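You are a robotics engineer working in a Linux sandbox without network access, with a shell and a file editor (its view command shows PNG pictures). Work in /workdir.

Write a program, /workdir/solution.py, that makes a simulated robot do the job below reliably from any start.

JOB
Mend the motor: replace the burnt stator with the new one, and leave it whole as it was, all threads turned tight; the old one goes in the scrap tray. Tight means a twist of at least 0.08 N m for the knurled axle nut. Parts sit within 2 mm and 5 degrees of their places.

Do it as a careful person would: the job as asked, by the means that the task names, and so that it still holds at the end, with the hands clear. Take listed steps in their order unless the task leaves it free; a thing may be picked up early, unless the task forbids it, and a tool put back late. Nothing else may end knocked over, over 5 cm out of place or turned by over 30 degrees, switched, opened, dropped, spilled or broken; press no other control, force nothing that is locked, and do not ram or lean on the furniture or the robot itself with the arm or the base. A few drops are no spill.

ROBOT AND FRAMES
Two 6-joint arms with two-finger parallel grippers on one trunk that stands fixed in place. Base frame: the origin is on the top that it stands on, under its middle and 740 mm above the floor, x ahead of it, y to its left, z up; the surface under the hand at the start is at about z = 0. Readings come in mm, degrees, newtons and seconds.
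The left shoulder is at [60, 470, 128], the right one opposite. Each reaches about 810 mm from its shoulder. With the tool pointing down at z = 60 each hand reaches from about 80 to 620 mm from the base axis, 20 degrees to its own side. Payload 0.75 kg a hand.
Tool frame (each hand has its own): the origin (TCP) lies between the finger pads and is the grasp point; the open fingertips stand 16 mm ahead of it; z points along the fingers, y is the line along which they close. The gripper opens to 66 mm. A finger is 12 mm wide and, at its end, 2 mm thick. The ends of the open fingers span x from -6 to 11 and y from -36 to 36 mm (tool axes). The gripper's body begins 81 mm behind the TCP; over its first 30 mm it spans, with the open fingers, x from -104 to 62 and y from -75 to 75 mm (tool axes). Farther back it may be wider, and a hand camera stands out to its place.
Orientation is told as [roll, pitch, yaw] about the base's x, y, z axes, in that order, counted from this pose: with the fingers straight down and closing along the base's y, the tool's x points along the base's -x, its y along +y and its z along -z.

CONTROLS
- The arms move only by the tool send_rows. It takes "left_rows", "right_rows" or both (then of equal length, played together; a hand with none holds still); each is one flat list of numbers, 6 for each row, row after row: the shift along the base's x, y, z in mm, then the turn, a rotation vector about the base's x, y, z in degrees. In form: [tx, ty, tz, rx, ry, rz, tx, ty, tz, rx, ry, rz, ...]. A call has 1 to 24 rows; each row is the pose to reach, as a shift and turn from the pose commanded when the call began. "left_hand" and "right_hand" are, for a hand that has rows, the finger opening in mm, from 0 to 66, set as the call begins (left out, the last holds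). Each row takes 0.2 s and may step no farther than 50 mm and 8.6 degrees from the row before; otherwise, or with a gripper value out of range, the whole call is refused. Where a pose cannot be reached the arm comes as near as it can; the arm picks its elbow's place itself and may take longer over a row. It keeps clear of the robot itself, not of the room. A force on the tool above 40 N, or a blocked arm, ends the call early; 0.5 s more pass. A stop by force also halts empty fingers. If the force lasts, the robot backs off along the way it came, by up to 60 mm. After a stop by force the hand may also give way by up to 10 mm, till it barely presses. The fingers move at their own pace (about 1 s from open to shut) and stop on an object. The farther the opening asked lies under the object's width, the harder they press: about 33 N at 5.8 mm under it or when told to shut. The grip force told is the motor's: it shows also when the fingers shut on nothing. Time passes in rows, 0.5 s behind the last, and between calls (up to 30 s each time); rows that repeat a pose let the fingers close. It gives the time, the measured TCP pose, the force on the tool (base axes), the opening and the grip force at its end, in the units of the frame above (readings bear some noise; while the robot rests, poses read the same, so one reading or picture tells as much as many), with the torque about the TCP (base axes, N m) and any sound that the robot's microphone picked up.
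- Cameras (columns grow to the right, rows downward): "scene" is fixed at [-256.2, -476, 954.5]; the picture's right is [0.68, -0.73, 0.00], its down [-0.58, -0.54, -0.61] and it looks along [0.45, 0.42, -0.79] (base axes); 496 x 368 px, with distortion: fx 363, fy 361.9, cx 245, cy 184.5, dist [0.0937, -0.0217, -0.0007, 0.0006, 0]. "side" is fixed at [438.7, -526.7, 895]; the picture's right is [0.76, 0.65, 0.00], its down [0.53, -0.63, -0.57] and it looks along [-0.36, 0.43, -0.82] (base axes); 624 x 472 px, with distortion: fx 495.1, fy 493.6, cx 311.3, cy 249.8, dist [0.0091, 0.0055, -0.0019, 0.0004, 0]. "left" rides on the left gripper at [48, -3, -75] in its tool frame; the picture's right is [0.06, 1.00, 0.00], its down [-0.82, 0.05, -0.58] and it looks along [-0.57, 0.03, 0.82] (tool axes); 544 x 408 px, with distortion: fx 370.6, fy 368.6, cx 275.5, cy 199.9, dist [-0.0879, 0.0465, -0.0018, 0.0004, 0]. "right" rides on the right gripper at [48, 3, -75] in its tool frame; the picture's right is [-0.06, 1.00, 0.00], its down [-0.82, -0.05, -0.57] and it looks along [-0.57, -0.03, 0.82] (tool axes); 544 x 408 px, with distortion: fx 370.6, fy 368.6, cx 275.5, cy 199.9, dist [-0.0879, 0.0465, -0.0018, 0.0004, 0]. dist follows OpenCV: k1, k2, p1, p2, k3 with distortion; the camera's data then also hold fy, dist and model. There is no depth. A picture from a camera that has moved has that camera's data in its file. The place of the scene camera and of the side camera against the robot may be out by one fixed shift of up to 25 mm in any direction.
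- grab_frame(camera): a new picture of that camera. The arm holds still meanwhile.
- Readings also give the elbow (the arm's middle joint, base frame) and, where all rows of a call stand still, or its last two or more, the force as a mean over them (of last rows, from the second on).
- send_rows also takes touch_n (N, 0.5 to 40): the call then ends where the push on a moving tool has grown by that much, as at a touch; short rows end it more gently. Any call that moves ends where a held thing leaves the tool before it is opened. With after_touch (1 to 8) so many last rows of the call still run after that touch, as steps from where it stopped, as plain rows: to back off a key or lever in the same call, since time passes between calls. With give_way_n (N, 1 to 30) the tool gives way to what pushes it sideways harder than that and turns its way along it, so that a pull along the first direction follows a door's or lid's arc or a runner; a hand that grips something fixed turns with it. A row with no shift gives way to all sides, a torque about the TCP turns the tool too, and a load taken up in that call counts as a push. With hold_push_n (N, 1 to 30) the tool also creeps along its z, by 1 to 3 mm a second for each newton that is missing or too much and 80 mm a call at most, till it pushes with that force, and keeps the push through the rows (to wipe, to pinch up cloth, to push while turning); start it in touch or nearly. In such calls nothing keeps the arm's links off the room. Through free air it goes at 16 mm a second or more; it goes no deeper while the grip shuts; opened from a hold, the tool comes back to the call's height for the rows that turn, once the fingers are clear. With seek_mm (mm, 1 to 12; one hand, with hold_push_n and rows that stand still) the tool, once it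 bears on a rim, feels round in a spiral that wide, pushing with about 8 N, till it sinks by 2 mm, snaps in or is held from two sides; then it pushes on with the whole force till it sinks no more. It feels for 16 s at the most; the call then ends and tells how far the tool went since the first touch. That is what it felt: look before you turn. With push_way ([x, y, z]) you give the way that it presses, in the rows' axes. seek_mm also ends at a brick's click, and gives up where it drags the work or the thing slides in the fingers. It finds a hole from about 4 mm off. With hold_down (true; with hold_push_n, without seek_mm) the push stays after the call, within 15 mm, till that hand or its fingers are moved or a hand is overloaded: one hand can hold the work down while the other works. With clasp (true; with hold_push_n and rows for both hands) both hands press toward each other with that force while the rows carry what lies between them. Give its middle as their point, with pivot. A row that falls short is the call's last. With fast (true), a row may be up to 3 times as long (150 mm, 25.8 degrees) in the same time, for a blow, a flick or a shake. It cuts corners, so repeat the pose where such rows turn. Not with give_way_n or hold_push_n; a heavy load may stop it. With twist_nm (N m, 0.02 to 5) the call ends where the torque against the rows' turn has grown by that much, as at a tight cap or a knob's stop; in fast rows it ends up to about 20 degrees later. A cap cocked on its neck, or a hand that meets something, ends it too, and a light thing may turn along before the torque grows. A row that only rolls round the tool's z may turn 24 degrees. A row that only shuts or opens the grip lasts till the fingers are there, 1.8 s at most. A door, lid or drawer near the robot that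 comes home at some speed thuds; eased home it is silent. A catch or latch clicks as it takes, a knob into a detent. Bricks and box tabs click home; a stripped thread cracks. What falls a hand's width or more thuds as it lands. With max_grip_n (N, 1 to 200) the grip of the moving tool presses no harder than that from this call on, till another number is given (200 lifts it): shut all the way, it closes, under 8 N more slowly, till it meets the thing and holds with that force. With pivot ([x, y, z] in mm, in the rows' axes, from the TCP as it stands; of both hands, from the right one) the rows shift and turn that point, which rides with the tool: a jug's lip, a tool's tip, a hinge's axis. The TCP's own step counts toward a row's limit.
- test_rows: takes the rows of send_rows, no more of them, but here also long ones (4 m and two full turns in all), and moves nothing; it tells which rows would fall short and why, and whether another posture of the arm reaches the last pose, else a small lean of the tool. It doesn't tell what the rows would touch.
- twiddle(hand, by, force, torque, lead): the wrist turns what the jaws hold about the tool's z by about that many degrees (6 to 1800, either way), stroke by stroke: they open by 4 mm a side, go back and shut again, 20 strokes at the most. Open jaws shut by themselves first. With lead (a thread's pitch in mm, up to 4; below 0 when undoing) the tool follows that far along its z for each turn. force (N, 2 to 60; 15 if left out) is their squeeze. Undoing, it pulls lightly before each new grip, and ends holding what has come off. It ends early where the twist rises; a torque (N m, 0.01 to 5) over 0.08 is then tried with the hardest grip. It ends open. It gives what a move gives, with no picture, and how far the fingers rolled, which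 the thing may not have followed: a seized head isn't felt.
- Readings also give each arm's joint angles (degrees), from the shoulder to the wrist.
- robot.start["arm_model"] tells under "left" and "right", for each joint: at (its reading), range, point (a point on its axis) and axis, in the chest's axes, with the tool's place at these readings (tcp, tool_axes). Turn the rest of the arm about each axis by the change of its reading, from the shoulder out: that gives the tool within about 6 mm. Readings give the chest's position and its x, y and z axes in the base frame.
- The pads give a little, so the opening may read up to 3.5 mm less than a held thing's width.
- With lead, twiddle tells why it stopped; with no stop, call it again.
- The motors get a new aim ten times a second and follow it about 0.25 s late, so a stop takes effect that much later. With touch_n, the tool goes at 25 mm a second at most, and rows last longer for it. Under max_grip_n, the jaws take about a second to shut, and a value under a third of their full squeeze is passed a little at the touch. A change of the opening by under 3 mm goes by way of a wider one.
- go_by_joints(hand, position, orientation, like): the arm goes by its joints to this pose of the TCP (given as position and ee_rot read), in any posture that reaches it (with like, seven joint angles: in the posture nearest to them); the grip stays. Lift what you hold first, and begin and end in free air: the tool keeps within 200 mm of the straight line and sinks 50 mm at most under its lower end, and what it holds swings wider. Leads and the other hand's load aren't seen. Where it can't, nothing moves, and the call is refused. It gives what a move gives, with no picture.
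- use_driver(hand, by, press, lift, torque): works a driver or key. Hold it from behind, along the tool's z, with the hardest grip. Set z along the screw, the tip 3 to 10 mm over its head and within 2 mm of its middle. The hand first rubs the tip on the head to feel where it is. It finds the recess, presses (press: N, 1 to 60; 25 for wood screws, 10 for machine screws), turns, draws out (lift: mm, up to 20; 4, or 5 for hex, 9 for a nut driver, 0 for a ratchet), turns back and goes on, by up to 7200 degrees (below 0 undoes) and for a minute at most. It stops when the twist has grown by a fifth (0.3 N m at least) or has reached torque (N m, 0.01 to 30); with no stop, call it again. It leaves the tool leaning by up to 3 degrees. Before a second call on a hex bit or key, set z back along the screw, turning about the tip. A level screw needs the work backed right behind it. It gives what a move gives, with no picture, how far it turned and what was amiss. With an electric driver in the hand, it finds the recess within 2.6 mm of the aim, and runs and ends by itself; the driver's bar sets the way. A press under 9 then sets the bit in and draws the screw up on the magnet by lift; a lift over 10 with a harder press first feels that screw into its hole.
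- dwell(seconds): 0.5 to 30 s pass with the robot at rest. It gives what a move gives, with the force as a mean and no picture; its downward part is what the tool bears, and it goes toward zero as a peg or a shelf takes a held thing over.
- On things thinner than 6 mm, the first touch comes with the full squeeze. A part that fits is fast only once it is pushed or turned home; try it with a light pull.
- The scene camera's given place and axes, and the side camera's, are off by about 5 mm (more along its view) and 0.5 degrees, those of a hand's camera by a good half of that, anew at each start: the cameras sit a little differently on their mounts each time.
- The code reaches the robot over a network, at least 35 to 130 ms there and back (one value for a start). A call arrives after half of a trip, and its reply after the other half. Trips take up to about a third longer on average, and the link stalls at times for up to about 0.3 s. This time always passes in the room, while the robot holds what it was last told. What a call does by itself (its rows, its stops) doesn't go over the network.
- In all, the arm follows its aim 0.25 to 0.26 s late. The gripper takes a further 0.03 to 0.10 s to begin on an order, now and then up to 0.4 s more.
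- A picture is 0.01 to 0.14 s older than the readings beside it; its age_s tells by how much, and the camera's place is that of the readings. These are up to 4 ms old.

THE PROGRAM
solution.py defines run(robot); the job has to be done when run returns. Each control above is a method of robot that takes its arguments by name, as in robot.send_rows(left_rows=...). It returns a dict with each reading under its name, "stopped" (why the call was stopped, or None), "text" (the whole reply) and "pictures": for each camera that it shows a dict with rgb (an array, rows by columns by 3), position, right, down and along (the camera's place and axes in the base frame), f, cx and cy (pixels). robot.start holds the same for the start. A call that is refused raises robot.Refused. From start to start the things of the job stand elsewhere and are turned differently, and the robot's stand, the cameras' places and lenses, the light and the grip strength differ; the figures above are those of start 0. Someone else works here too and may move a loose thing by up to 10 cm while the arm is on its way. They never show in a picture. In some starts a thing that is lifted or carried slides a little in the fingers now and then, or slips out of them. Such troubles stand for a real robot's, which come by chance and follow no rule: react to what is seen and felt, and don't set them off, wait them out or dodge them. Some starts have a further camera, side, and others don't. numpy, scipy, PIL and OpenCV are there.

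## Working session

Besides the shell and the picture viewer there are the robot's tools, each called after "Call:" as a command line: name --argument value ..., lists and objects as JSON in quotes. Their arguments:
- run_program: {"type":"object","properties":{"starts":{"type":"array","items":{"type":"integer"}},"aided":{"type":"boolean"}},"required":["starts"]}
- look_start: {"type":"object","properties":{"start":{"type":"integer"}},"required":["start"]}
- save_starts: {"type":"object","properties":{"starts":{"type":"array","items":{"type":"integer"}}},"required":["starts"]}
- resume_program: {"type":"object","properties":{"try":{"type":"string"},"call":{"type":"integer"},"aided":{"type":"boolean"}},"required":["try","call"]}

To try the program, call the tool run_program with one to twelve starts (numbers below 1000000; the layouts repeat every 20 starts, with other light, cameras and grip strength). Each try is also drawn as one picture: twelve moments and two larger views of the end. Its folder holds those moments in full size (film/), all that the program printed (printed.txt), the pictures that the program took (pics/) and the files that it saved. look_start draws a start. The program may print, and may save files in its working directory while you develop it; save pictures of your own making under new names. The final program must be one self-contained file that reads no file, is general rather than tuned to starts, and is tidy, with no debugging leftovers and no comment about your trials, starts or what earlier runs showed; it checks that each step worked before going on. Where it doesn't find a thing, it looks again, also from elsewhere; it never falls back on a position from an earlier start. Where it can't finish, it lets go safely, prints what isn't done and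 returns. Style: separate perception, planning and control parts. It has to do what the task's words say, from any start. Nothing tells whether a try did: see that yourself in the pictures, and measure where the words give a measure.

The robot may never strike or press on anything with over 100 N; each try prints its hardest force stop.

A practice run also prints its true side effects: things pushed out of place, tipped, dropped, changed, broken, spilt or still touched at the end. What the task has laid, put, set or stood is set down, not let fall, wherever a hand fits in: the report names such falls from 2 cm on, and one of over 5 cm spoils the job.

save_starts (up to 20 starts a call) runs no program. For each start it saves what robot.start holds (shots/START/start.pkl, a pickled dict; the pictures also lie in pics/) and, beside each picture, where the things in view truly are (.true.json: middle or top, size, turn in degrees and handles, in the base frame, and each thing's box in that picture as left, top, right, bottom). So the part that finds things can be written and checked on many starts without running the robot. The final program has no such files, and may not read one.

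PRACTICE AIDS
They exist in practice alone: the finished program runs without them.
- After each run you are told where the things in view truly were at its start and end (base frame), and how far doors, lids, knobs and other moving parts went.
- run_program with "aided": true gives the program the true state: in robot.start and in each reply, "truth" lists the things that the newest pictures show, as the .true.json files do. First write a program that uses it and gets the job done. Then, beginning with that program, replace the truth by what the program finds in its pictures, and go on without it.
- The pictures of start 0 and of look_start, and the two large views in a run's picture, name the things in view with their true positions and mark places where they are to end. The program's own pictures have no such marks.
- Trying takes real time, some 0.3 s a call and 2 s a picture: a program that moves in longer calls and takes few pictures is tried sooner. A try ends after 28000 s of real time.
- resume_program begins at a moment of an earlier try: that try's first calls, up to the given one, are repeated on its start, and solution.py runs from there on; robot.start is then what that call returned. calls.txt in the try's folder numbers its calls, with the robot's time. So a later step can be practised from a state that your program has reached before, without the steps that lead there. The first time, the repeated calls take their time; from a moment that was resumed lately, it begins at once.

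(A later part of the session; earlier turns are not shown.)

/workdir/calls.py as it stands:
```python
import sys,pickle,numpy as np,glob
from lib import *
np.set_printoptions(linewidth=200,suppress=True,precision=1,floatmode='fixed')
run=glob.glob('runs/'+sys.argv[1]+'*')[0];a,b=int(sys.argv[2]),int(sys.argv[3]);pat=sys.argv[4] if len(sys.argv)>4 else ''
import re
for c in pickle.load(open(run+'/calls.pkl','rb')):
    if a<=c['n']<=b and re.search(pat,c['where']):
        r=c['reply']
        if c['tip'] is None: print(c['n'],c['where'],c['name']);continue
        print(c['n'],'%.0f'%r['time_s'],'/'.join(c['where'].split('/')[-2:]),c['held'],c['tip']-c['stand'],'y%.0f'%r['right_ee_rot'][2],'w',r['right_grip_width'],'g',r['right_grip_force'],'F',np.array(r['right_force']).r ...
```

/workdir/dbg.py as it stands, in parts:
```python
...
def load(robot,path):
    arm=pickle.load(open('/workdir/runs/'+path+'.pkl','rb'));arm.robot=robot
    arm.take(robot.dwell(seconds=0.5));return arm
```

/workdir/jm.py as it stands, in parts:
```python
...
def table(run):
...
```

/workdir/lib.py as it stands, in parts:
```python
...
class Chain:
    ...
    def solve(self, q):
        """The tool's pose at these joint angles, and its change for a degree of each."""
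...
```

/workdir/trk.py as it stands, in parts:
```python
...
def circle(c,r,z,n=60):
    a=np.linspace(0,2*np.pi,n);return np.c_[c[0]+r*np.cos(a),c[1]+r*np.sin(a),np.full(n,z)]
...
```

View /workdir/v/a.png

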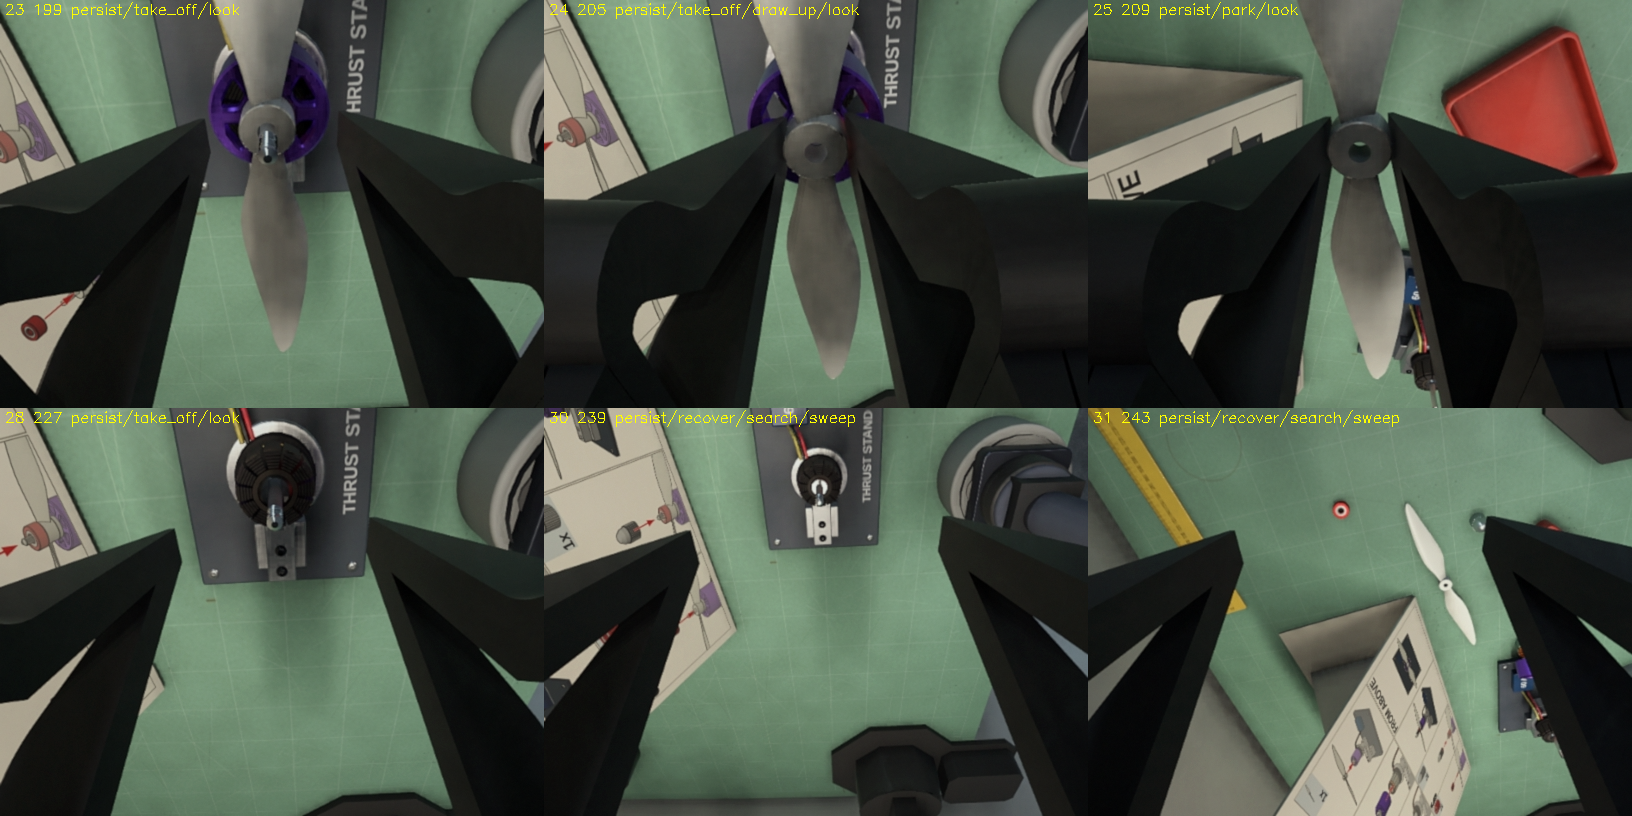

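```bash
cd /workdir; cat jm.py | head -60; cat dev_solution.py; cat build.sh
```

```text
"""joint aims and readings of logged runs"""
import pickle,numpy as np,glob
from lib import *
np.set_printoptions(linewidth=200,suppress=True,precision=2,floatmode='fixed',sign=' ')
def table(run):
    C=[c for c in pickle.load(open(run+'/calls.pkl','rb')) if c['name']=='send_rows' and 'right_rows' in c['args']]
    s=int(run.split('start')[1])%20;st=pickle.load(open('shots/%d/start.pkl'%s,'rb'))
    import wrap as W
    ch=W.restore(next(iter(pickle.load(open(run+'/states.pkl','rb')).values()))).arm.chain
    cmd=Pose(ch.tool.p,tool_axes(*-turn_vector(ch.tool.R@TOOL_DOWN.T)));out=[]
    for c in C:
        r=c['reply'];q=np.array(r['right_joint angles'])[Chain.JOINTS];q=ch.inverse(Pose(r['right_position'],tool_axes(*r['right_ee_rot'])),q)
        rows=np.array(c['args']['right_rows']).reshape(-1,6);aims=[ch.inverse(cmd.nudged(x),q) if k>=len(rows)-2 else None for k,x in enumerate(rows)]
        cmd=cmd.nudged(rows[-1])
        if r.get('stopped'): cmd=ch.forward(q)
        out.append(dict(n=c['n'],where=c['where'],q=q,aim=aims[-1] if not r.get('stopped') else q,rows=len(rows),F=np.array(r['right_force']),held=c['held'],lever=-np.degrees(ch.solve(q)[1][2]),t=r['time_s']))
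    return out
if __name__=='__main__':
    T={r:table(r) for r in sorted(glob.glob('runs/024*'))};pickle.dump(T,open('jm.pkl','wb'))
import sys; sys.path.insert(0,'/workdir')
import wrap
def run(robot): wrap.main(robot)
cd /workdir; cat src/*.py > lib.py; python3 -c "import lib"
```

```bash
cd /workdir; cat > t18.py <<'E'
from jm import *
T={r:table(r) for r in sorted(glob.glob('runs/025*')) if 'start50' not in r};pickle.dump(T,open('jm.pkl','wb'))
E
time python t18.py; cat > t19.py <<'E'
import pickle,numpy as np
np.set_printoptions(linewidth=200,suppress=True,precision=2,floatmode='fixed',sign=' ')
T=pickle.load(open('jm.pkl','rb'))
for r,t in T.items():
    q=np.array([c['q'] for c in t]);aim=np.array([c['aim'] for c in t]);lev=np.array([c['lever'] for c in t])
    free=np.array([('move/move' in c['where'] or 'glide' in c['where'] or 'rise' in c['where']) for c in t])
    out=[]
    for j in range(6):
        d=np.r_[0,np.diff(q[:,j])];m=free&(abs(d)>(0.5 if j else 0.3))
        A=np.c_[np.ones(m.sum()),np.sign(d[m])/2,lev[m,j]/300,lev[m,j]/300*np.sign(d[m])/2*0][:,:3 if j in(1,2) else 2]
        y=(aim-q)[m,j]
        for it in range(3):
            x=np.linalg.lstsq(A,y,rcond=None)[0];res=y-A@x;k=abs(res)<2.5*res.std();A,y=A[k],y[k]
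        out.append('%s sd%.2f'%(x,res.std()))
    print(r[-2:],' | '.join(out))
E
python t19.py
```

```text
44 [-0.32  0.19] sd0.25 | [ 0.58  1.99 -1.09] sd0.35 | [-0.59  1.23  0.63] sd0.34 | [ 0.27 -0.10] sd0.16 | [-0.53  0.58] sd0.32 | [-0.14  0.15] sd0.30
46 [-0.16  0.36] sd0.19 | [ 0.75  2.12 -1.15] sd0.23 | [-0.81  0.96  0.78] sd0.27 | [-0.08  0.05] sd0.17 | [-0.46  0.72] sd0.31 | [ 0.03  0.24] sd0.30
47 [-0.21  0.47] sd0.16 | [ 0.90  1.98 -1.35] sd0.41 | [-1.45  0.96  1.59] sd0.34 | [ 0.24 -0.00] sd0.12 | [-0.71  0.52] sd0.25 | [-0.09  0.38] sd0.23
48 [-0.29  0.37] sd0.21 | [ 0.77  2.03 -1.09] sd0.22 | [-0.41  1.03 -0.01] sd0.27 | [ 0.04  0.04] sd0.15 | [-0.39  0.64] sd0.32 | [-0.00  0.28] sd0.31
49 [-0.58  0.45] sd0.75 | [ 2.86  2.13 -2.42] sd0.53 | [-0.01  0.45  0.75] sd0.91 | [ 0.73  0.09] sd0.94 | [-1.30  0.32] sd0.72 | [-0.43  0.54] sd0.79
51 [ 0.05  0.27] sd0.21 | [ 0.88  2.17 -1.05] sd0.24 | [-0.72  0.92  0.23] sd0.33 | [-0.07 -0.01] sd0.26 | [-0.02  0.55] sd0.30 | [ 0.16  0.09] sd0.30
52 [-0.20  0.39] sd0.24 | [ 1.23  2.26 -1.37] sd0.30 | [-0.78  1.24  0.49] sd0.41 | [ 0.14  0.05] sd0.11 | [-0.51  0.65] sd0.42 | [-0.03  0.11] sd0.26
53 [-0.24  0.23] sd0.16 | [ 0.74  2.07 -1.12] sd0.23 | [-0.77  1.17  0.48] sd0.28 | [ 0.28  0.03] sd0.13 | [-0.50  0.67] sd0.27 | [-0.17  0.35] sd0.27
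54 [-0.10  0.35] sd0.37 | [ 1.95  2.17 -1.53] sd0.76 | [-1.94  0.91  2.35] sd0.50 | [-0.12  0.09] sd0.57 | [-1.06  0.52] sd0.52 | [-1.24  0.32] sd0.69
55 [-0.10  0.25] sd0.22 | [ 0.77  1.81 -1.16] sd0.26 | [-0.92  1.18  0.71] sd0.31 | [ 0.24 -0.06] sd0.10 | [-0.40  0.65] sd0.33 | [-0.04  0.33] sd0.27
56 [-0.02  0.25] sd0.24 | [ 0.55  1.94 -1.32] sd0.62 | [ 0.86  0.94 -0.54] sd0.33 | [ 0.57 -1.30] sd0.33 | [-0.80  0.51] sd0.24 | [-0.14  0.65] sd0.25
real	0m9.533s
user	0m9.017s
sys	0m0.596s
```

```bash
cd /workdir; cat > t20.py <<'E'
import pickle,numpy as np,sys
np.set_printoptions(linewidth=200,suppress=True,precision=2,floatmode='fixed',sign=' ')
T=pickle.load(open('jm.pkl','rb'))
t=T['runs/025_start'+sys.argv[1]];last=t[0]
for c in t:
    if int(sys.argv[2])<=c['n']<=int(sys.argv[3]): print(c['n'],'/'.join(c['where'].split('/')[-2:]).ljust(15),'dq',c['q']-last['q'],'lag',c['aim']-c['q'],c['F'].round(),c['lever'][1:3].round())
    last=c
E
python t20.py 52 262 277; python t20.py 47 196 206
```

```text
262 move/move       dq [  0.04 -10.24 -15.99   0.08  25.95   0.35] lag [-0.05 -1.04 -1.31 -0.16  0.02  0.35] [ 0.00  0.00 -7.00] [ 354.00  296.00]
263 move/move       dq [ 42.27  34.97 -50.77  -1.16  17.85  41.97] lag [-0.07 -0.05 -0.59  0.12 -0.43 -0.09] [ -4.00 -21.00  -8.00] [ 510.00  291.00]
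264 move/move       dq [ 0.03 -0.07  6.71  0.20 -6.20 -0.32] lag [-0.40 -2.75  0.80  0.37 -1.26 -0.42] [  4.00  24.00   4.00] [ 510.00  291.00]
266 move/move       dq [-0.19 -1.39  7.39  0.11 -7.51 -0.17] lag [-0.35 -2.47  0.39  0.34 -0.95 -0.36] [  4.00  22.00   2.00] [ 509.00  295.00]
268 glide/move      dq [-0.06 -0.09  1.71  0.01 -1.72 -0.24] lag [-0.00  0.09 -0.08  0.32 -0.76 -0.10] [ 2.00  5.00  5.00] [ 508.00  294.00]
269 glide/move      dq [ 0.12  0.25  1.56 -0.22 -1.75  0.28] lag [-0.02  0.75 -0.56  0.11 -0.20  0.22] [ 1.00  3.00  4.00] [ 507.00  292.00]
270 lower/creep     dq [ 0.08  0.88 -0.03  0.14  0.01  0.46] lag [-0.09  0.58 -1.16  0.39 -0.21 -0.24] [ -2.00 -12.00   1.00] [ 507.00  289.00]
271 close_on/grip   dq [-0.05  0.29 -0.15 -0.06  0.15  0.06] lag [-0.05  0.29 -0.42  0.43 -0.36 -0.30] [ 0.00 -4.00  3.00] [ 506.00  287.00]
272 rise/move       dq [  0.15  -0.50 -10.83  -0.00  12.35  -0.18] lag [-0.19 -0.05 -0.77  0.37 -0.23 -0.26] [ -2.00 -14.00  -5.00] [ 506.00  289.00]
273 rise/move       dq [-0.00  0.43 -0.83  0.20  1.35  0.00] lag [-0.19  0.38 -1.39  0.17  0.04 -0.27] [ -4.00 -21.00  -7.00] [ 504.00  286.00]
274 rise/move       dq [ 0.02  0.63 -0.94 -0.01  1.33  0.02] lag [-0.21  0.19 -1.18  0.18 -0.05 -0.29] [ -3.00 -20.00  -7.00] [ 503.00  282.00]
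275 move/move       dq [ 0.03  1.54 -7.49 -0.03  6.97 -0.06] lag [-0.24  0.09 -0.97  0.21 -0.15 -0.22] [ -5.00 -23.00  -8.00] [ 503.00  276.00]
276 move/move       dq [ -1.13 -40.75  57.66   0.08 -20.73  13.82] lag [-0.68 -1.89  0.77  0.35 -1.07 -0.19] [  1.00  12.00   3.00] [ 325.00  288.00]
277 move/move       dq [-0.37 -0.34  1.37 -0.02 -1.13 -0.25] lag [-0.70 -1.84  0.85  0.35 -1.39 -0.59] [  2.00  13.00   4.00] [ 323.00  287.00]
196 move/move       dq [ 0.03  0.12  4.98 -0.37 -5.28 -0.20] lag [-0.32 -1.89  1.02  0.25 -1.31 -0.39] [  3.00  14.00   4.00] [ 461.00  295.00]
198 move/move       dq [-0.13  0.38  4.74  0.32 -5.15 -0.22] lag [-0.47  0.11  0.61  0.48 -1.16 -0.37] [-1.00  3.00  5.00] [ 458.00  291.00]
200 glide/move      dq [-0.34  0.32  1.25  0.30 -1.52 -0.12] lag [-0.32  0.09  0.51  0.28 -1.13 -0.26] [ 1.00  2.00  5.00] [ 458.00  289.00]
201 lower/creep     dq [-0.01  0.38  0.20  0.06 -0.87 -0.04] lag [-0.09  0.13  0.31  0.22 -0.98 -0.23] [ 2.00  2.00  5.00] [ 460.00  289.00]
202 close_on/grip   dq [ 0.00  0.16  0.10  0.10 -0.24  0.08] lag [-0.17 -0.03  0.21  0.12 -0.74 -0.30] [-0.00  3.00  8.00] [ 460.00  289.00]
203 rise/move       dq [ 0.08 -1.30 -4.98 -0.18  6.55  0.53] lag [-0.25 -2.24 -0.77  0.28 -0.09 -0.21] [ 0.00 -1.00 -8.00] [ 460.00  294.00]
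204 rise/move       dq [ 0.01 -0.01 -0.32  0.06  0.55  0.01] lag [-0.26 -2.07 -0.69  0.22 -0.29 -0.21] [-1.00 -1.00 -8.00] [ 459.00  294.00]
206 move/move       dq [ 0.05 -0.13 -5.74 -0.17  6.24  0.57] lag [-0.31 -2.41 -0.32  0.39 -0.47 -0.26] [-0.00 -1.00 -7.00] [ 460.00  295.00]
```

```bash
cd /workdir; python - <<'E'
import re
s=open('jm.py').read()
s=s.replace("t=r['time_s']))","t=r['time_s'],T=np.array(r['right_torque']),J=ch.solve(q)[1],stopped=bool(r.get('stopped')),step=rows[-1]))")
open('jm.py','w').write(s)
E
python t18.py; cat > t21.py <<'E'
import pickle,numpy as np,sys
import matplotlib; matplotlib.use('Agg'); import matplotlib.pyplot as plt
np.set_printoptions(linewidth=200,suppress=True,precision=2,floatmode='fixed',sign=' ')
T=pickle.load(open('jm.pkl','rb'))
fig,ax=plt.subplots(3,6,figsize=(18,9))
for row,r in enumerate(['46','51','53']):
    t=T['runs/025_start'+r]
    tau=np.array([np.degrees(c['J'][:3]).T@c['F']/1000+c['J'][3:].T@c['T'] for c in t])
    lag=np.array([c['aim']-c['q'] for c in t]);lev=np.array([c['lever'] for c in t])
    for j in range(6):
        ax[row,j].scatter(tau[:,j],lag[:,j],c=lev[:,j],s=5)
plt.tight_layout();plt.savefig('v/a.png',dpi=85)
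E
python t21.py
```

```text
Traceback (most recent call last):
  File "/workdir/t21.py", line 2, in <module>
    import matplotlib; matplotlib.use('Agg'); import matplotlib.pyplot as plt
    ^^^^^^^^^^^^^^^^^
ModuleNotFoundError: No module named 'matplotlib'
```

```bash
cd /workdir; cat > sc.py <<'E'
import numpy as np,cv2
def scatter(x,y,c=None,w=300,h=260,title=''):
    im=np.full((h,w,3),255,np.uint8);lo=np.percentile(np.c_[x,y],0.5,0);hi=np.percentile(np.c_[x,y],99.5,0)+1e-9
    c=np.zeros(len(x)) if c is None else (c-c.min())/(np.ptp(c)+1e-9)
    for a,b,k in zip(x,y,c): cv2.circle(im,(int(10+(a-lo[0])/(hi[0]-lo[0])*(w-20)),int(h-10-(b-lo[1])/(hi[1]-lo[1])*(h-20))),1,(int(255*(1-k)),0,int(255*k)),-1)
    cv2.putText(im,'%s x[%.2f %.2f] y[%.1f %.1f]'%(title,lo[0],hi[0],lo[1],hi[1]),(2,10),0,.38,(0,0,0),1);cv2.rectangle(im,(0,0),(w-1,h-1),(0,0,0));return im
E
cat > t21.py <<'E'
import pickle,numpy as np,sys,cv2
from sc import *
T=pickle.load(open('jm.pkl','rb'));R=[]
for row,r in enumerate(['46','51','53']):
    t=T['runs/025_start'+r]
    tau=np.array([np.degrees(c['J'][:3]).T@c['F']/1000+c['J'][3:].T@c['T'] for c in t])
    lag=np.array([c['aim']-c['q'] for c in t]);lev=np.array([c['lever'] for c in t])
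    R.append(np.hstack([scatter(tau[:,j],lag[:,j],lev[:,j],title='j%d'%j) for j in range(6)]))
cv2.imwrite('v/a.png',np.vstack(R))
E
python t21.py
```

```text
(no output)
```

View /workdir/v/a.png

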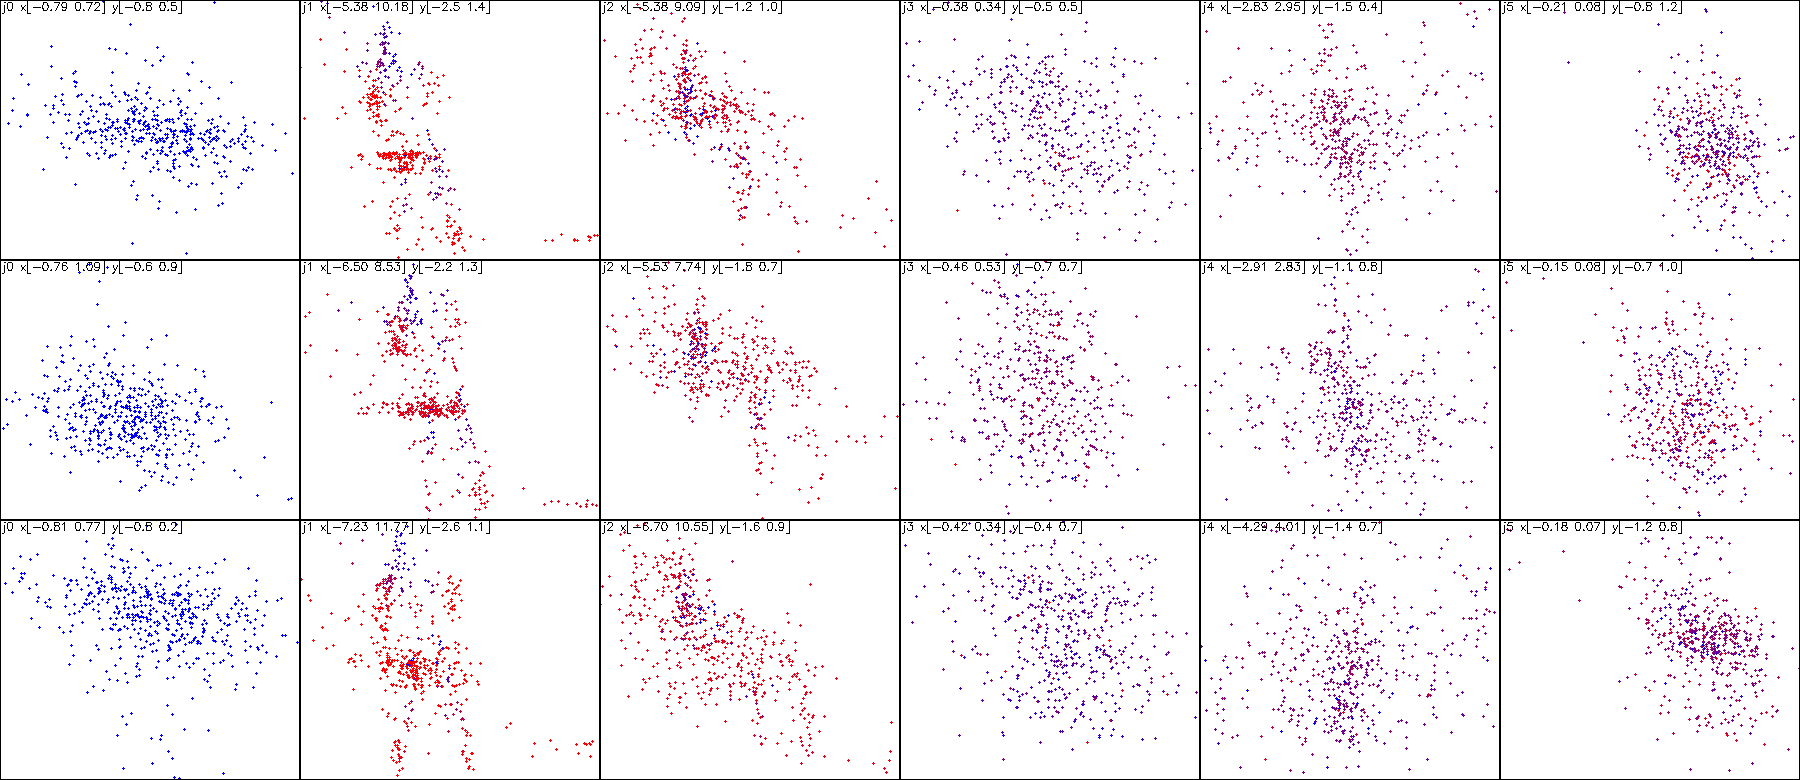

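```bash
cd /workdir; cat > t21.py <<'E'
import pickle,numpy as np,sys,cv2
from sc import *
np.set_printoptions(linewidth=200,suppress=True,precision=2)
T=pickle.load(open('jm.pkl','rb'));R=[]
t=T['runs/025_start46']
c=t[100];print(np.degrees(c['J'][:3]))
for r in ('46','51','53'):
    t=T['runs/025_start'+r]
    q=np.array([c['q'] for c in t]);d=np.r_[np.zeros((1,6)),np.diff(q,axis=0)]
    free=np.array([('move/move' in c['where'] or 'glide' in c['where']) for c in t])&(abs(d[:,1])>1)&(abs(d[:,2])>1)
    for h in (0,50,100,150,200,250,300):
        tau=np.array([(np.degrees(c['J'][:3])+np.cross(c['J'][3:].T,[0,0,h]).T).T@c['F']/1000 for c in t])
        print(r,h,[(round((tau[free,j]*np.sign(d[free,j])).mean(),2),round((tau[free,j]*np.sign(d[free,j])).std(),2)) for j in (0,1,2,4)])
E
python t21.py
```

```text
[[-459.38    2.    -49.05 -190.91  -39.92   -0.02]
 [  88.61   10.   -244.83   38.83 -195.48    0.06]
 [   0.   -467.83 -306.46    3.34  -10.7     0.  ]]
46 0 [(np.float64(-0.13), np.float64(0.21)), (np.float64(-0.5), np.float64(1.46)), (np.float64(-2.47), np.float64(1.52)), (np.float64(0.59), np.float64(1.55))]
46 50 [(np.float64(-0.13), np.float64(0.21)), (np.float64(-0.76), np.float64(1.19)), (np.float64(-2.22), np.float64(1.22)), (np.float64(0.45), np.float64(1.17))]
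46 100 [(np.float64(-0.13), np.float64(0.21)), (np.float64(-1.03), np.float64(0.95)), (np.float64(-1.96), np.float64(0.95)), (np.float64(0.31), np.float64(0.78))]
46 150 [(np.float64(-0.13), np.float64(0.21)), (np.float64(-1.29), np.float64(0.76)), (np.float64(-1.71), np.float64(0.71)), (np.float64(0.17), np.float64(0.39))]
46 200 [(np.float64(-0.13), np.float64(0.21)), (np.float64(-1.56), np.float64(0.67)), (np.float64(-1.45), np.float64(0.57)), (np.float64(0.04), np.float64(0.03))]
46 250 [(np.float64(-0.13), np.float64(0.21)), (np.float64(-1.82), np.float64(0.73)), (np.float64(-1.2), np.float64(0.6)), (np.float64(-0.1), np.float64(0.38))]
46 300 [(np.float64(-0.13), np.float64(0.21)), (np.float64(-2.09), np.float64(0.89)), (np.float64(-0.94), np.float64(0.77)), (np.float64(-0.24), np.float64(0.77))]
51 0 [(np.float64(-0.13), np.float64(0.27)), (np.float64(-0.77), np.float64(1.36)), (np.float64(-2.31), np.float64(1.43)), (np.float64(0.55), np.float64(1.44))]
51 50 [(np.float64(-0.13), np.float64(0.27)), (np.float64(-0.99), np.float64(1.1)), (np.float64(-2.08), np.float64(1.17)), (np.float64(0.41), np.float64(1.08))]
51 100 [(np.float64(-0.13), np.float64(0.27)), (np.float64(-1.21), np.float64(0.88)), (np.float64(-1.84), np.float64(0.92)), (np.float64(0.27), np.float64(0.72))]
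51 150 [(np.float64(-0.13), np.float64(0.27)), (np.float64(-1.43), np.float64(0.72)), (np.float64(-1.6), np.float64(0.73)), (np.float64(0.14), np.float64(0.36))]
51 200 [(np.float64(-0.13), np.float64(0.27)), (np.float64(-1.65), np.float64(0.69)), (np.float64(-1.36), np.float64(0.62)), (np.float64(-0.0), np.float64(0.01))]
51 250 [(np.float64(-0.13), np.float64(0.27)), (np.float64(-1.87), np.float64(0.79)), (np.float64(-1.12), np.float64(0.66)), (np.float64(-0.14), np.float64(0.36))]
51 300 [(np.float64(-0.13), np.float64(0.27)), (np.float64(-2.09), np.float64(0.99)), (np.float64(-0.88), np.float64(0.81)), (np.float64(-0.27), np.float64(0.72))]
53 0 [(np.float64(-0.1), np.float64(0.23)), (np.float64(-0.22), np.float64(2.06)), (np.float64(-3.45), np.float64(1.58)), (np.float64(1.33), np.float64(2.05))]
53 50 [(np.float64(-0.1), np.float64(0.23)), (np.float64(-0.59), np.float64(1.6)), (np.float64(-2.98), np.float64(1.23)), (np.float64(0.99), np.float64(1.54))]
53 100 [(np.float64(-0.1), np.float64(0.23)), (np.float64(-0.96), np.float64(1.18)), (np.float64(-2.51), np.float64(0.91)), (np.float64(0.66), np.float64(1.02))]
53 150 [(np.float64(-0.1), np.float64(0.23)), (np.float64(-1.32), np.float64(0.84)), (np.float64(-2.04), np.float64(0.68)), (np.float64(0.32), np.float64(0.5))]
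53 200 [(np.float64(-0.1), np.float64(0.23)), (np.float64(-1.69), np.float64(0.72)), (np.float64(-1.57), np.float64(0.63)), (np.float64(-0.01), np.float64(0.02))]
53 250 [(np.float64(-0.1), np.float64(0.23)), (np.float64(-2.06), np.float64(0.9)), (np.float64(-1.1), np.float64(0.81)), (np.float64(-0.35), np.float64(0.53))]
53 300 [(np.float64(-0.1), np.float64(0.23)), (np.float64(-2.42), np.float64(1.26)), (np.float64(-0.63), np.float64(1.1)), (np.float64(-0.69), np.float64(1.04))]
```

```bash
cd /workdir; cat > t21.py <<'E'
import pickle,numpy as np,sys,cv2
from sc import *
T=pickle.load(open('jm.pkl','rb'));R=[]
def taus(t):
    out=[]
    for c in t:
        J=np.degrees(c['J'][:3]);z=-c['J'][3:,5]*np.sign(c['J'][5,5])*-1
        Jw=J+np.cross(c['J'][3:].T,z*196).T
        out.append(np.r_[(Jw.T@c['F']/1000)[:3],(c['J'][3:].T@c['T'])[3:]])
    return np.array(out)
if __name__=='__main__':
  for row,r in enumerate(['46','51','53']):
    t=T['runs/025_start'+r];tau=taus(t)
    lag=np.array([c['aim']-c['q'] for c in t]);lev=np.array([c['lever'] for c in t])
    R.append(np.hstack([scatter(tau[:,j],lag[:,j],lev[:,j],title='j%d'%j) for j in range(6)]))
  cv2.imwrite('v/a.png',np.vstack(R))
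E
python t21.py
```

```text
(no output)
```

View /workdir/v/a.png

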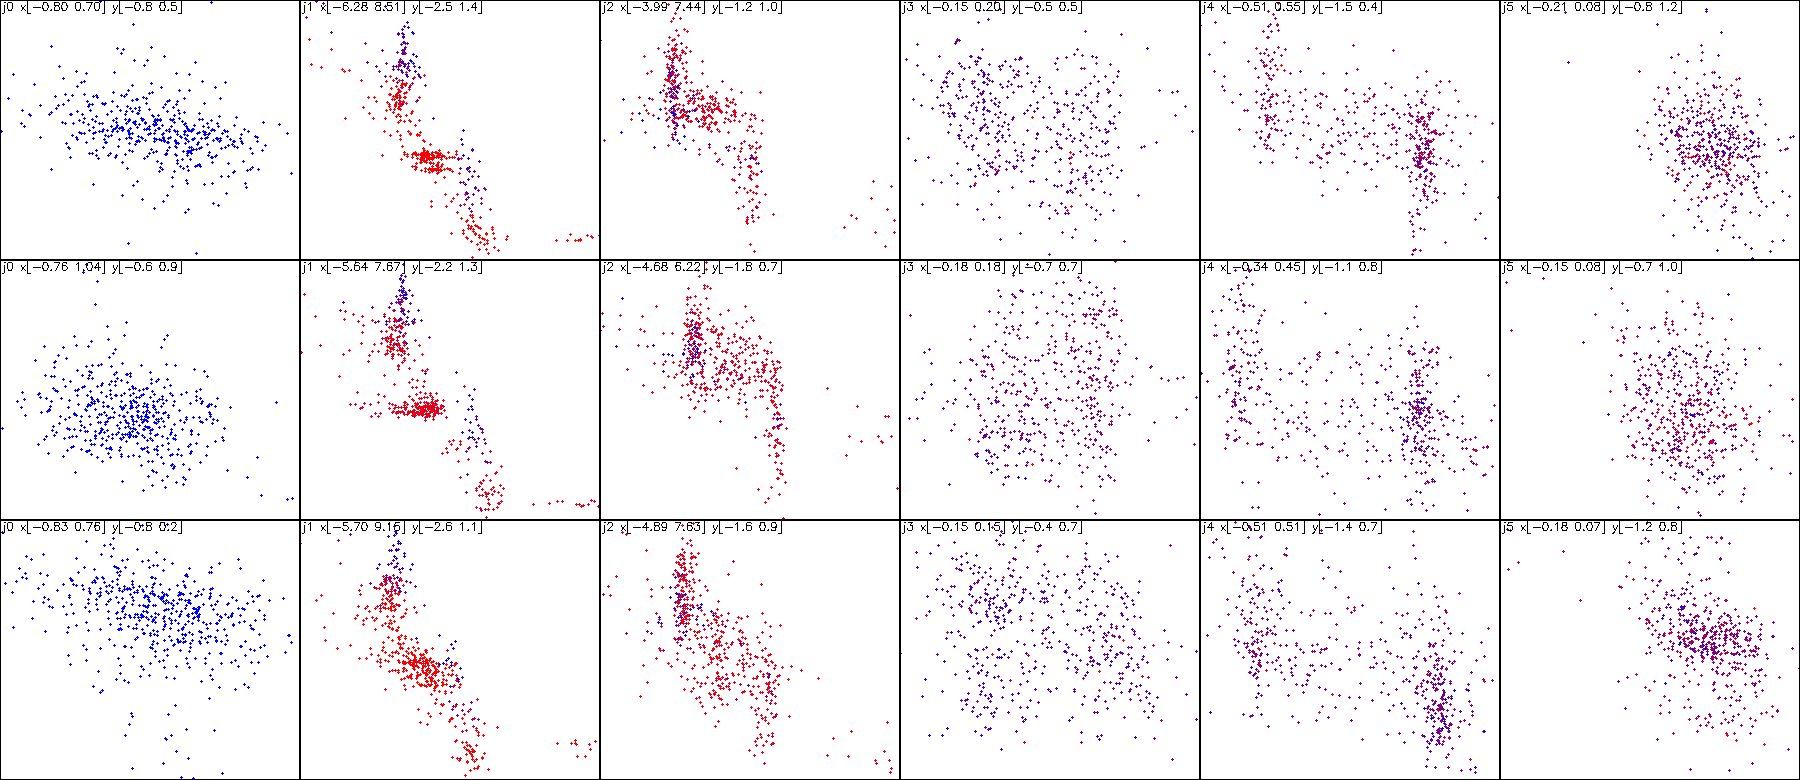

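```bash
cd /workdir; cat > t22.py <<'E'
import pickle,numpy as np,sys,cv2
from t21 import *
np.set_printoptions(linewidth=200,suppress=True,precision=2,floatmode='fixed',sign=' ')
E=[];M=[]
for r in ['44','46','47','48','51','52','53','55']:
    t=T['runs/025_start'+r];tau=taus(t)
    lag=np.array([c['aim']-c['q'] for c in t]);lev=np.array([c['lever'] for c in t]);q=np.array([c['q'] for c in t]);aim=np.array([c['aim'] for c in t])
    free=np.array([not any(w in c['where'] for w in('unscrew','screw_on','lower')) for c in t])&(abs(tau[:,1])<3.2)
    e=np.zeros_like(lag);o=[]
    for j in range(6):
        A=np.c_[np.ones(len(t)),tau[:,j],lev[:,j]/300][:,:3 if j in(1,2) else 2]
        x=np.linalg.lstsq(A[free],lag[free,j],rcond=None)[0];e[:,j]=lag[:,j]-A@x;o.append('%s %.2f'%(x,e[free,j].std()))
    print(r,' | '.join(o))
    ec=np.array([c['J']@x for c,x in zip(t,e)])
    step=np.array([np.linalg.norm(c['J'][:3]@x) for c,x in zip(t[1:],np.diff(aim,axis=0))])
    for k in range(1,len(t)):
        if free[k] and free[k-1]: E.append(np.r_[ec[k-1],ec[k],step[k-1],t[k]['t']-t[k-1]['t'],e[k-1],e[k]])
E=np.array(E)
for a,b in((0,1.5),(1.5,4),(4,8),(8,15),(15,30),(30,60),(60,150),(150,1000)):
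    m=(E[:,12]>=a)&(E[:,12]<b)
    print(a,b,m.sum(),'sd',E[m,6:12].std(0),'dsd',(E[m,6:12]-E[m,:6]).std(0),'corr',np.array([np.corrcoef(E[m,k],E[m,6+k])[0,1] for k in range(6)]))
E
python t22.py
```

```text
44 [-0.30 -0.36] 0.24 | [ 0.67 -0.55 -0.94] 0.35 | [-0.49 -0.30  0.60] 0.41 | [ 0.25 -0.94] 0.19 | [-0.55 -1.04] 0.32 | [-0.15 -2.34] 0.32
46 [-0.14 -0.30] 0.20 | [ 0.93 -0.53 -1.12] 0.30 | [-0.80 -0.31  0.80] 0.28 | [-0.07 -0.76] 0.18 | [-0.48 -1.20] 0.31 | [ 0.05 -2.70] 0.29
47 [-0.23 -0.41] 0.23 | [ 0.45 -0.55 -0.81] 0.40 | [-1.45 -0.28  1.73] 0.34 | [ 0.25 -1.00] 0.16 | [-0.76 -0.80] 0.27 | [-0.08 -2.87] 0.28
48 [-0.27 -0.31] 0.20 | [ 0.87 -0.53 -0.97] 0.30 | [-0.25 -0.30 -0.14] 0.35 | [ 0.07 -0.83] 0.16 | [-0.47 -1.07] 0.31 | [ 0.02 -3.15] 0.29
51 [ 0.04 -0.34] 0.25 | [ 0.88 -0.53 -0.86] 0.32 | [-0.87 -0.28  0.45] 0.38 | [-0.02 -0.84] 0.25 | [-0.05 -0.99] 0.31 | [ 0.09 -2.35] 0.34
52 [-0.24 -0.42] 0.25 | [ 1.04 -0.58 -0.99] 0.42 | [-0.64 -0.32  0.47] 0.42 | [ 0.17 -1.54] 0.16 | [-0.60 -1.32] 0.38 | [-0.16 -1.72] 0.36
53 [-0.20 -0.17] 0.18 | [ 0.82 -0.51 -0.99] 0.31 | [-0.68 -0.29  0.50] 0.36 | [ 0.29 -1.12] 0.17 | [-0.54 -0.94] 0.29 | [-0.20 -2.71] 0.30
55 [-0.13 -0.30] 0.25 | [ 0.66 -0.54 -0.86] 0.33 | [-0.80 -0.31  0.69] 0.38 | [ 0.27 -0.87] 0.15 | [-0.44 -0.98] 0.31 | [-0.14 -2.56] 0.35
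0 1.5 95 sd [ 0.89  0.88  2.52  0.26  0.23  0.19] dsd [ 0.74  0.71  2.44  0.28  0.24  0.19] corr [ 0.69  0.71  0.50  0.43  0.40  0.52]
1.5 4 52 sd [ 1.20  0.78  2.04  0.27  0.15  0.23] dsd [ 1.11  0.81  2.42  0.31  0.20  0.25] corr [ 0.62  0.53  0.36  0.40  0.26  0.34]
4 8 65 sd [ 1.11  1.04  1.76  0.27  0.16  0.20] dsd [ 1.20  0.85  2.02  0.28  0.22  0.30] corr [ 0.38  0.71  0.29  0.37  0.19  0.12]
8 15 255 sd [ 1.10  1.11  1.57  0.26  0.18  0.22] dsd [ 1.09  1.04  1.88  0.28  0.20  0.30] corr [ 0.48  0.59  0.38  0.39  0.37  0.16]
15 30 193 sd [ 1.22  0.92  1.86  0.24  0.19  0.22] dsd [ 1.20  1.03  2.17  0.30  0.23  0.25] corr [ 0.52  0.41  0.34  0.26  0.29  0.33]
30 60 209 sd [ 0.90  1.05  1.79  0.26  0.20  0.21] dsd [ 1.15  1.46  2.86  0.42  0.26  0.26] corr [ 0.35  0.25  0.15  0.08  0.35  0.24]
60 150 211 sd [ 1.09  0.97  1.42  0.23  0.19  0.23] dsd [ 1.30  1.27  2.31  0.32  0.26  0.27] corr [ 0.31  0.28  0.09  0.23  0.20  0.13]
150 1000 190 sd [ 1.19  1.38  1.71  0.26  0.20  0.22] dsd [ 1.33  1.65  2.47  0.37  0.25  0.29] corr [ 0.27  0.06  0.01 -0.07  0.13  0.05]
```

```bash
cd /workdir; cat > t23.py <<'E'
import pickle,numpy as np,sys,cv2
np.set_printoptions(linewidth=200,suppress=True,precision=2,floatmode='fixed',sign=' ')
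T=pickle.load(open('jm.pkl','rb'))
def ev(gain,B,G,small=False):
    R=[[] for _ in range(6)]
    for r in ['44','46','47','48','51','52','53','55']:
        t=T['runs/025_start'+r];off=np.array([-0.2,0.85*(G[1]!=0)-0.5*(G[1]==0),-0.15-G[2],0.15,-0.45,0])
        for a,c in zip(t,t[1:]):
            if any(w in c['where'] for w in('lower','grip','roll','ease')) or c['stopped'] or ('rise' in c['where'] and 'unscrew' in c['where']): continue
            d=c['q']-a['q'];lag=c['aim']-c['q'];mv=abs(d)>0.2
            err=lag-np.sign(d)*B/2-off-G*c['lever']/300
            for j in range(6):
                if mv[j] and (not small or np.abs(d[:3]).max()<4): R[j].append(err[j])
            off=off+gain*np.clip(err,-1,1)*mv
    return np.array([np.mean(np.abs(x))*1.25 for x in R]),[len(x) for x in R]
B=np.array([0.3,2.2,1.0,0.45,0.35,0.65]);G=np.array([0,-1.1,0.5,0,0,0])
for small in (0,1):
  for g in (1,0.6,0.4,0.25,0.12,0.05): print(small,g,*ev(g,B,G*0,small),ev(g,B,G,small)[0])
for s in (0,0.3,0.6,0.8,0.9,1,1.1,1.3,1.6,2): print(s,ev(0.2,B*s,G)[0],ev(0.2,B*s,G,1)[0])
E
python t23.py
```

```text
0 1 [ 0.27  0.62  0.44  0.37  0.38  0.45] [654, 1058, 1276, 785, 1297, 1045] [ 0.27  0.53  0.44  0.37  0.38  0.45]
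0 0.6 [ 0.25  0.57  0.39  0.30  0.36  0.38] [654, 1058, 1276, 785, 1297, 1045] [ 0.25  0.47  0.39  0.30  0.36  0.38]
0 0.4 [ 0.24  0.58  0.38  0.27  0.35  0.36] [654, 1058, 1276, 785, 1297, 1045] [ 0.24  0.45  0.37  0.27  0.35  0.36]
0 0.25 [ 0.23  0.61  0.37  0.26  0.35  0.34] [654, 1058, 1276, 785, 1297, 1045] [ 0.23  0.43  0.36  0.26  0.35  0.34]
0 0.12 [ 0.23  0.64  0.37  0.25  0.35  0.33] [654, 1058, 1276, 785, 1297, 1045] [ 0.23  0.42  0.36  0.25  0.35  0.33]
0 0.05 [ 0.23  0.65  0.37  0.26  0.35  0.33] [654, 1058, 1276, 785, 1297, 1045] [ 0.23  0.42  0.37  0.26  0.35  0.33]
1 1 [ 0.27  0.48  0.39  0.36  0.33  0.46] [233, 436, 603, 417, 635, 502] [ 0.27  0.51  0.39  0.36  0.33  0.46]
1 0.6 [ 0.24  0.39  0.35  0.28  0.30  0.37] [233, 436, 603, 417, 635, 502] [ 0.24  0.43  0.35  0.28  0.30  0.37]
1 0.4 [ 0.23  0.41  0.35  0.25  0.30  0.34] [233, 436, 603, 417, 635, 502] [ 0.23  0.41  0.34  0.25  0.30  0.34]
1 0.25 [ 0.23  0.44  0.35  0.24  0.30  0.33] [233, 436, 603, 417, 635, 502] [ 0.23  0.39  0.34  0.24  0.30  0.33]
1 0.12 [ 0.22  0.50  0.35  0.24  0.31  0.33] [233, 436, 603, 417, 635, 502] [ 0.22  0.38  0.35  0.24  0.31  0.33]
1 0.05 [ 0.22  0.54  0.36  0.25  0.32  0.33] [233, 436, 603, 417, 635, 502] [ 0.22  0.38  0.36  0.25  0.32  0.33]
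0 [ 0.29  1.16  0.71  0.18  0.44  0.31] [ 0.24  0.94  0.58  0.19  0.37  0.29]
0.3 [ 0.26  0.88  0.56  0.17  0.41  0.27] [ 0.22  0.75  0.46  0.17  0.34  0.25]
0.6 [ 0.24  0.59  0.44  0.19  0.37  0.28] [ 0.22  0.51  0.37  0.18  0.32  0.26]
0.8 [ 0.23  0.45  0.38  0.22  0.36  0.30] [ 0.22  0.41  0.34  0.20  0.31  0.29]
0.9 [ 0.23  0.42  0.37  0.23  0.35  0.32] [ 0.22  0.39  0.34  0.22  0.31  0.31]
1 [ 0.23  0.43  0.36  0.25  0.35  0.34] [ 0.23  0.39  0.34  0.24  0.31  0.33]
1.1 [ 0.23  0.47  0.37  0.28  0.34  0.36] [ 0.23  0.42  0.35  0.26  0.30  0.36]
1.3 [ 0.24  0.65  0.39  0.33  0.33  0.42] [ 0.24  0.56  0.39  0.30  0.30  0.41]
1.6 [ 0.26  1.00  0.49  0.41  0.33  0.52] [ 0.27  0.84  0.49  0.38  0.31  0.52]
2 [ 0.29  1.45  0.66  0.52  0.34  0.66] [ 0.32  1.14  0.66  0.49  0.32  0.66]
```

```bash
cd /workdir; python calls.py 025_start49 40 135 'unscrew' | cut -c1-110 | tail -62; cat runs/025_start49/printed.txt
```

```text
70 93 unscrew/ease  [  1.6   0.0 123.0] y179 w 16.3 g 33.2 F [-2 -8 -8] T 0.04 
71 94 around_nut/grip  [  1.2  -0.1 124.7] y179 w 28.1 g 0.0 F [-1 -9 -5] T 0.01 
72 97 around_nut/roll  [ -4.3   0.7 123.6] y-1 w 28.1 g 0.0 F [ 3 11  4] T 0.0 
73 99 grip_nut/grip  [ -4.0  -0.2 124.1] y-1 w 14.7 g 33.1 F [2 8 1] T -0.06 
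74 100 unscrew/ease  [ -4.0  -0.1 124.2] y-1 w 14.7 g 32.8 F [ 0 -6 -6] T 0.0 
75 102 unscrew/roll  [  3.7  -0.0 127.4] y178 w 13.4 g 33.2 F [ 0 -4 -5] T -0.03 
76 103 rise/move  [  3.9   0.8 139.8] y179 w 0.0 g 23.6 F [1 6 2] T 0.0 stopped in row 1 (right hand): the hel
77 104 rise/move  [  4.6   5.7 152.8] y179 w 0.0 g 23.6 F [ -2 -14  -6] T 0.02 
82 112 move/move  [ -0.4  -4.2 140.0] y88 w 30.7 g 0.1 F [ 3 21  3] T -0.01 
83 113 unscrew/grip  [ -0.2  -4.7 140.8] y88 w 30.7 g 0.1 F [ 3 17  2] T -0.06 
84 persist/unscrew/look/look grab_frame
85 114 glide/move  [  1.1  -6.1 123.3] y89 w 30.7 g 0.0 F [1 5 4] T -0.01 
86 115 glide/move  [ -0.8  -4.2 116.9] y89 w 30.7 g 0.1 F [1 1 5] T 0.05 
87 116 around_nut/grip  [ -2.1  -4.2 112.8] y89 w 28.0 g 0.1 F [1 5 5] T -0.04 
88 118 around_nut/roll  [ -6.5  -1.4 111.6] y-1 w 28.0 g 0.0 F [-2 -4  1] T 0.01 
89 119 settle/creep  [ -5.9  -0.7 110.7] y-1 w 28.0 g 0.1 F [ 3 18  2] T -0.02 
90 121 grip_nut/grip  [ -5.8  -0.4 110.5] y-1 w 16.2 g 32.8 F [ 3 16  1] T -0.03 
91 122 unscrew/ease  [ -5.9  -0.3 110.6] y-1 w 16.2 g 32.7 F [-2 -2  0] T -0.03 
92 124 unscrew/roll  [  5.2  -0.3 110.3] y179 w 16.2 g 33.3 F [2 6 2] T -0.02 
93 125 rise/move  [  5.1  -0.1 110.1] y179 w 16.3 g 32.7 F [ 3 20 -2] T -0.03 
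94 126 unscrew/ease  [  5.5  -0.1 110.1] y179 w 16.6 g 33.2 F [ 2 16  7] T -0.05 
95 127 around_nut/grip  [  6.4  -0.1 101.3] y179 w 28.9 g 1.2 F [ 1 13  6] T -0.02 
96 130 around_nut/roll  [  1.7  -1.6 103.4] y0 w 28.6 g 0.2 F [ -2 -11  -2] T -0.06 
97 131 settle/move  [  1.0  -0.3 116.2] y-1 w 28.6 g 0.0 F [ -2 -16  -3] T 0.05 
98 132 settle/creep  [ -2.7  -1.2 114.1] y-1 w 28.6 g 0.0 F [ -3 -15  -3] T 0.04 
99 132 settle/creep  [ -3.3  -0.1 114.2] y-1 w 28.6 g 0.0 F [ -2 -13  -3] T -0.02 
100 134 grip_nut/grip  [ -3.1  -0.4 114.2] y-1 w 16.4 g 32.8 F [-2 -8  0] T 0.01 
101 135 unscrew/ease  [ -3.2  -0.4 114.3] y-1 w 16.4 g 33.0 F [ -1 -14  -4] T 0.01 
102 138 unscrew/roll  [  3.1   0.1 114.2] y179 w 16.4 g 32.8 F [ 2  9 10] T -0.04 
103 139 rise/move  [  3.0   0.3 114.2] y180 w 16.7 g 32.6 F [ 2  9 -4] T -0.03 
104 140 unscrew/ease  [  2.9   0.1 114.3] y180 w 17.1 g 32.9 F [1 9 9] T 0.0 
105 141 around_nut/grip  [ 2.2  2.6 99.3] y180 w 28.0 g 0.0 F [ 3 14  0] T 0.01 
106 144 around_nut/roll  [ -4.2   3.6 100.5] y-0 w 28.0 g 0.0 F [ -3 -13  -1] T 0.0 
107 145 settle/move  [ -1.7   3.5 115.3] y-1 w 28.0 g 0.0 F [ -3 -14  -4] T 0.01 
108 146 settle/creep  [ -1.8   0.8 115.4] y-1 w 28.0 g 0.1 F [-1 -7 -2] T 0.0 
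109 147 settle/creep  [ -3.3   0.5 115.5] y-1 w 28.0 g 0.0 F [-1 -6 -3] T 0.02 
110 149 grip_nut/grip  [ -3.4  -0.4 115.6] y-1 w 16.1 g 33.1 F [-2 -9 -1] T 0.02 
111 150 unscrew/ease  [ -3.4  -0.4 115.7] y-1 w 16.1 g 33.0 F [ -4 -19  -5] T 0.05 
112 152 unscrew/roll  [  3.2  -0.2 115.6] y179 w 16.2 g 33.5 F [ 3 10 10] T -0.01 
113 153 rise/move  [  3.1  -0.1 115.7] y179 w 16.7 g 33.1 F [ 3 15  0] T 0.05 
114 154 unscrew/ease  [  3.2   0.1 115.9] y179 w 16.8 g 33.1 F [ 3 10  9] T -0.01 
115 155 around_nut/grip  [  2.8   2.0 101.2] y179 w 27.7 g 0.1 F [ 3 15  2] T 0.05 
116 158 around_nut/roll  [ -3.7   2.1 102.1] y-0 w 27.7 g 0.1 F [-3 -8  0] T -0.02 
117 159 settle/move  [ -2.6   1.2 115.9] y-1 w 27.7 g 0.0 F [ -2 -17  -3] T 0.0 
118 160 settle/creep  [ -3.1  -0.5 116.9] y-1 w 27.7 g 0.0 F [ -2 -14  -4] T 0.02 
119 161 grip_nut/grip  [ -2.6  -0.4 117.3] y-1 w 16.2 g 32.8 F [ -2 -13  -1] T -0.01 
120 162 unscrew/ease  [ -2.6  -0.5 117.4] y-1 w 16.2 g 33.6 F [ -4 -15  -5] T 0.03 
121 165 unscrew/roll  [  2.4  -0.4 117.5] y179 w 16.3 g 33.0 F [ 3 15 10] T -0.07 
122 166 rise/move  [  2.4  -0.1 117.4] y179 w 16.2 g 33.0 F [ 3 18  0] T -0.04 
123 166 unscrew/ease  [  2.5  -0.0 117.4] y179 w 16.9 g 33.1 F [ 2 14  8] T 0.0 
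124 168 around_nut/grip  [  2.2   0.1 102.5] y180 w 28.8 g 0.0 F [ 3 17  2] T -0.02 
125 171 around_nut/roll  [ -5.2  -0.1 102.9] y-0 w 28.8 g 0.2 F [ -3 -14  -3] T 0.02 
126 172 settle/move  [ -3.2   1.2 116.4] y-1 w 28.8 g 0.1 F [ -3 -16  -4] T -0.03 
127 172 settle/creep  [ -1.9   0.0 117.0] y-1 w 28.8 g 0.0 F [-3 -9 -2] T -0.04 
128 174 grip_nut/grip  [ -1.7  -0.3 117.1] y-1 w 16.3 g 33.5 F [-3 -8  0] T -0.02 
129 175 unscrew/ease  [ -1.7  -0.2 117.1] y-1 w 16.3 g 32.8 F [ -3 -16  -4] T 0.0 
130 178 unscrew/roll  [  1.6  -0.2 117.1] y179 w 16.4 g 33.1 F [ 1  7 10] T -0.07 
131 179 rise/move  [  1.6  -0.2 117.1] y179 w 16.4 g 32.5 F [ 3 17  0] T -0.05 
132 179 unscrew/ease  [  1.6  -0.2 117.4] y179 w 16.8 g 33.4 F [ 0  7 10] T -0.02 
133 181 around_nut/grip  [  2.1   3.4 105.9] y179 w 28.9 g 0.1 F [ 2 12  2] T -0.02 
134 184 around_nut/roll  [ -4.3   3.4 105.5] y-0 w 28.9 g 0.0 F [ -3 -15  -3] T 0.02 
135 184 settle/move  [ -2.0   1.7 115.3] y-1 w 28.9 g 0.0 F [ -4 -16  -3] T -0.01 
  ! 76 103 persist/unscrew/rise/move  stopped in row 1 (right hand): the held thing left the tool; the commanded pose is now the measured one
the axle nut is not in the fingers; looking for it
stopped: a pose is out of reach
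not done: scrap the burnt stator; fit the new stator; put the motor together; tighten the axle nut
END n320 t414 pics 42 cpu 18
```

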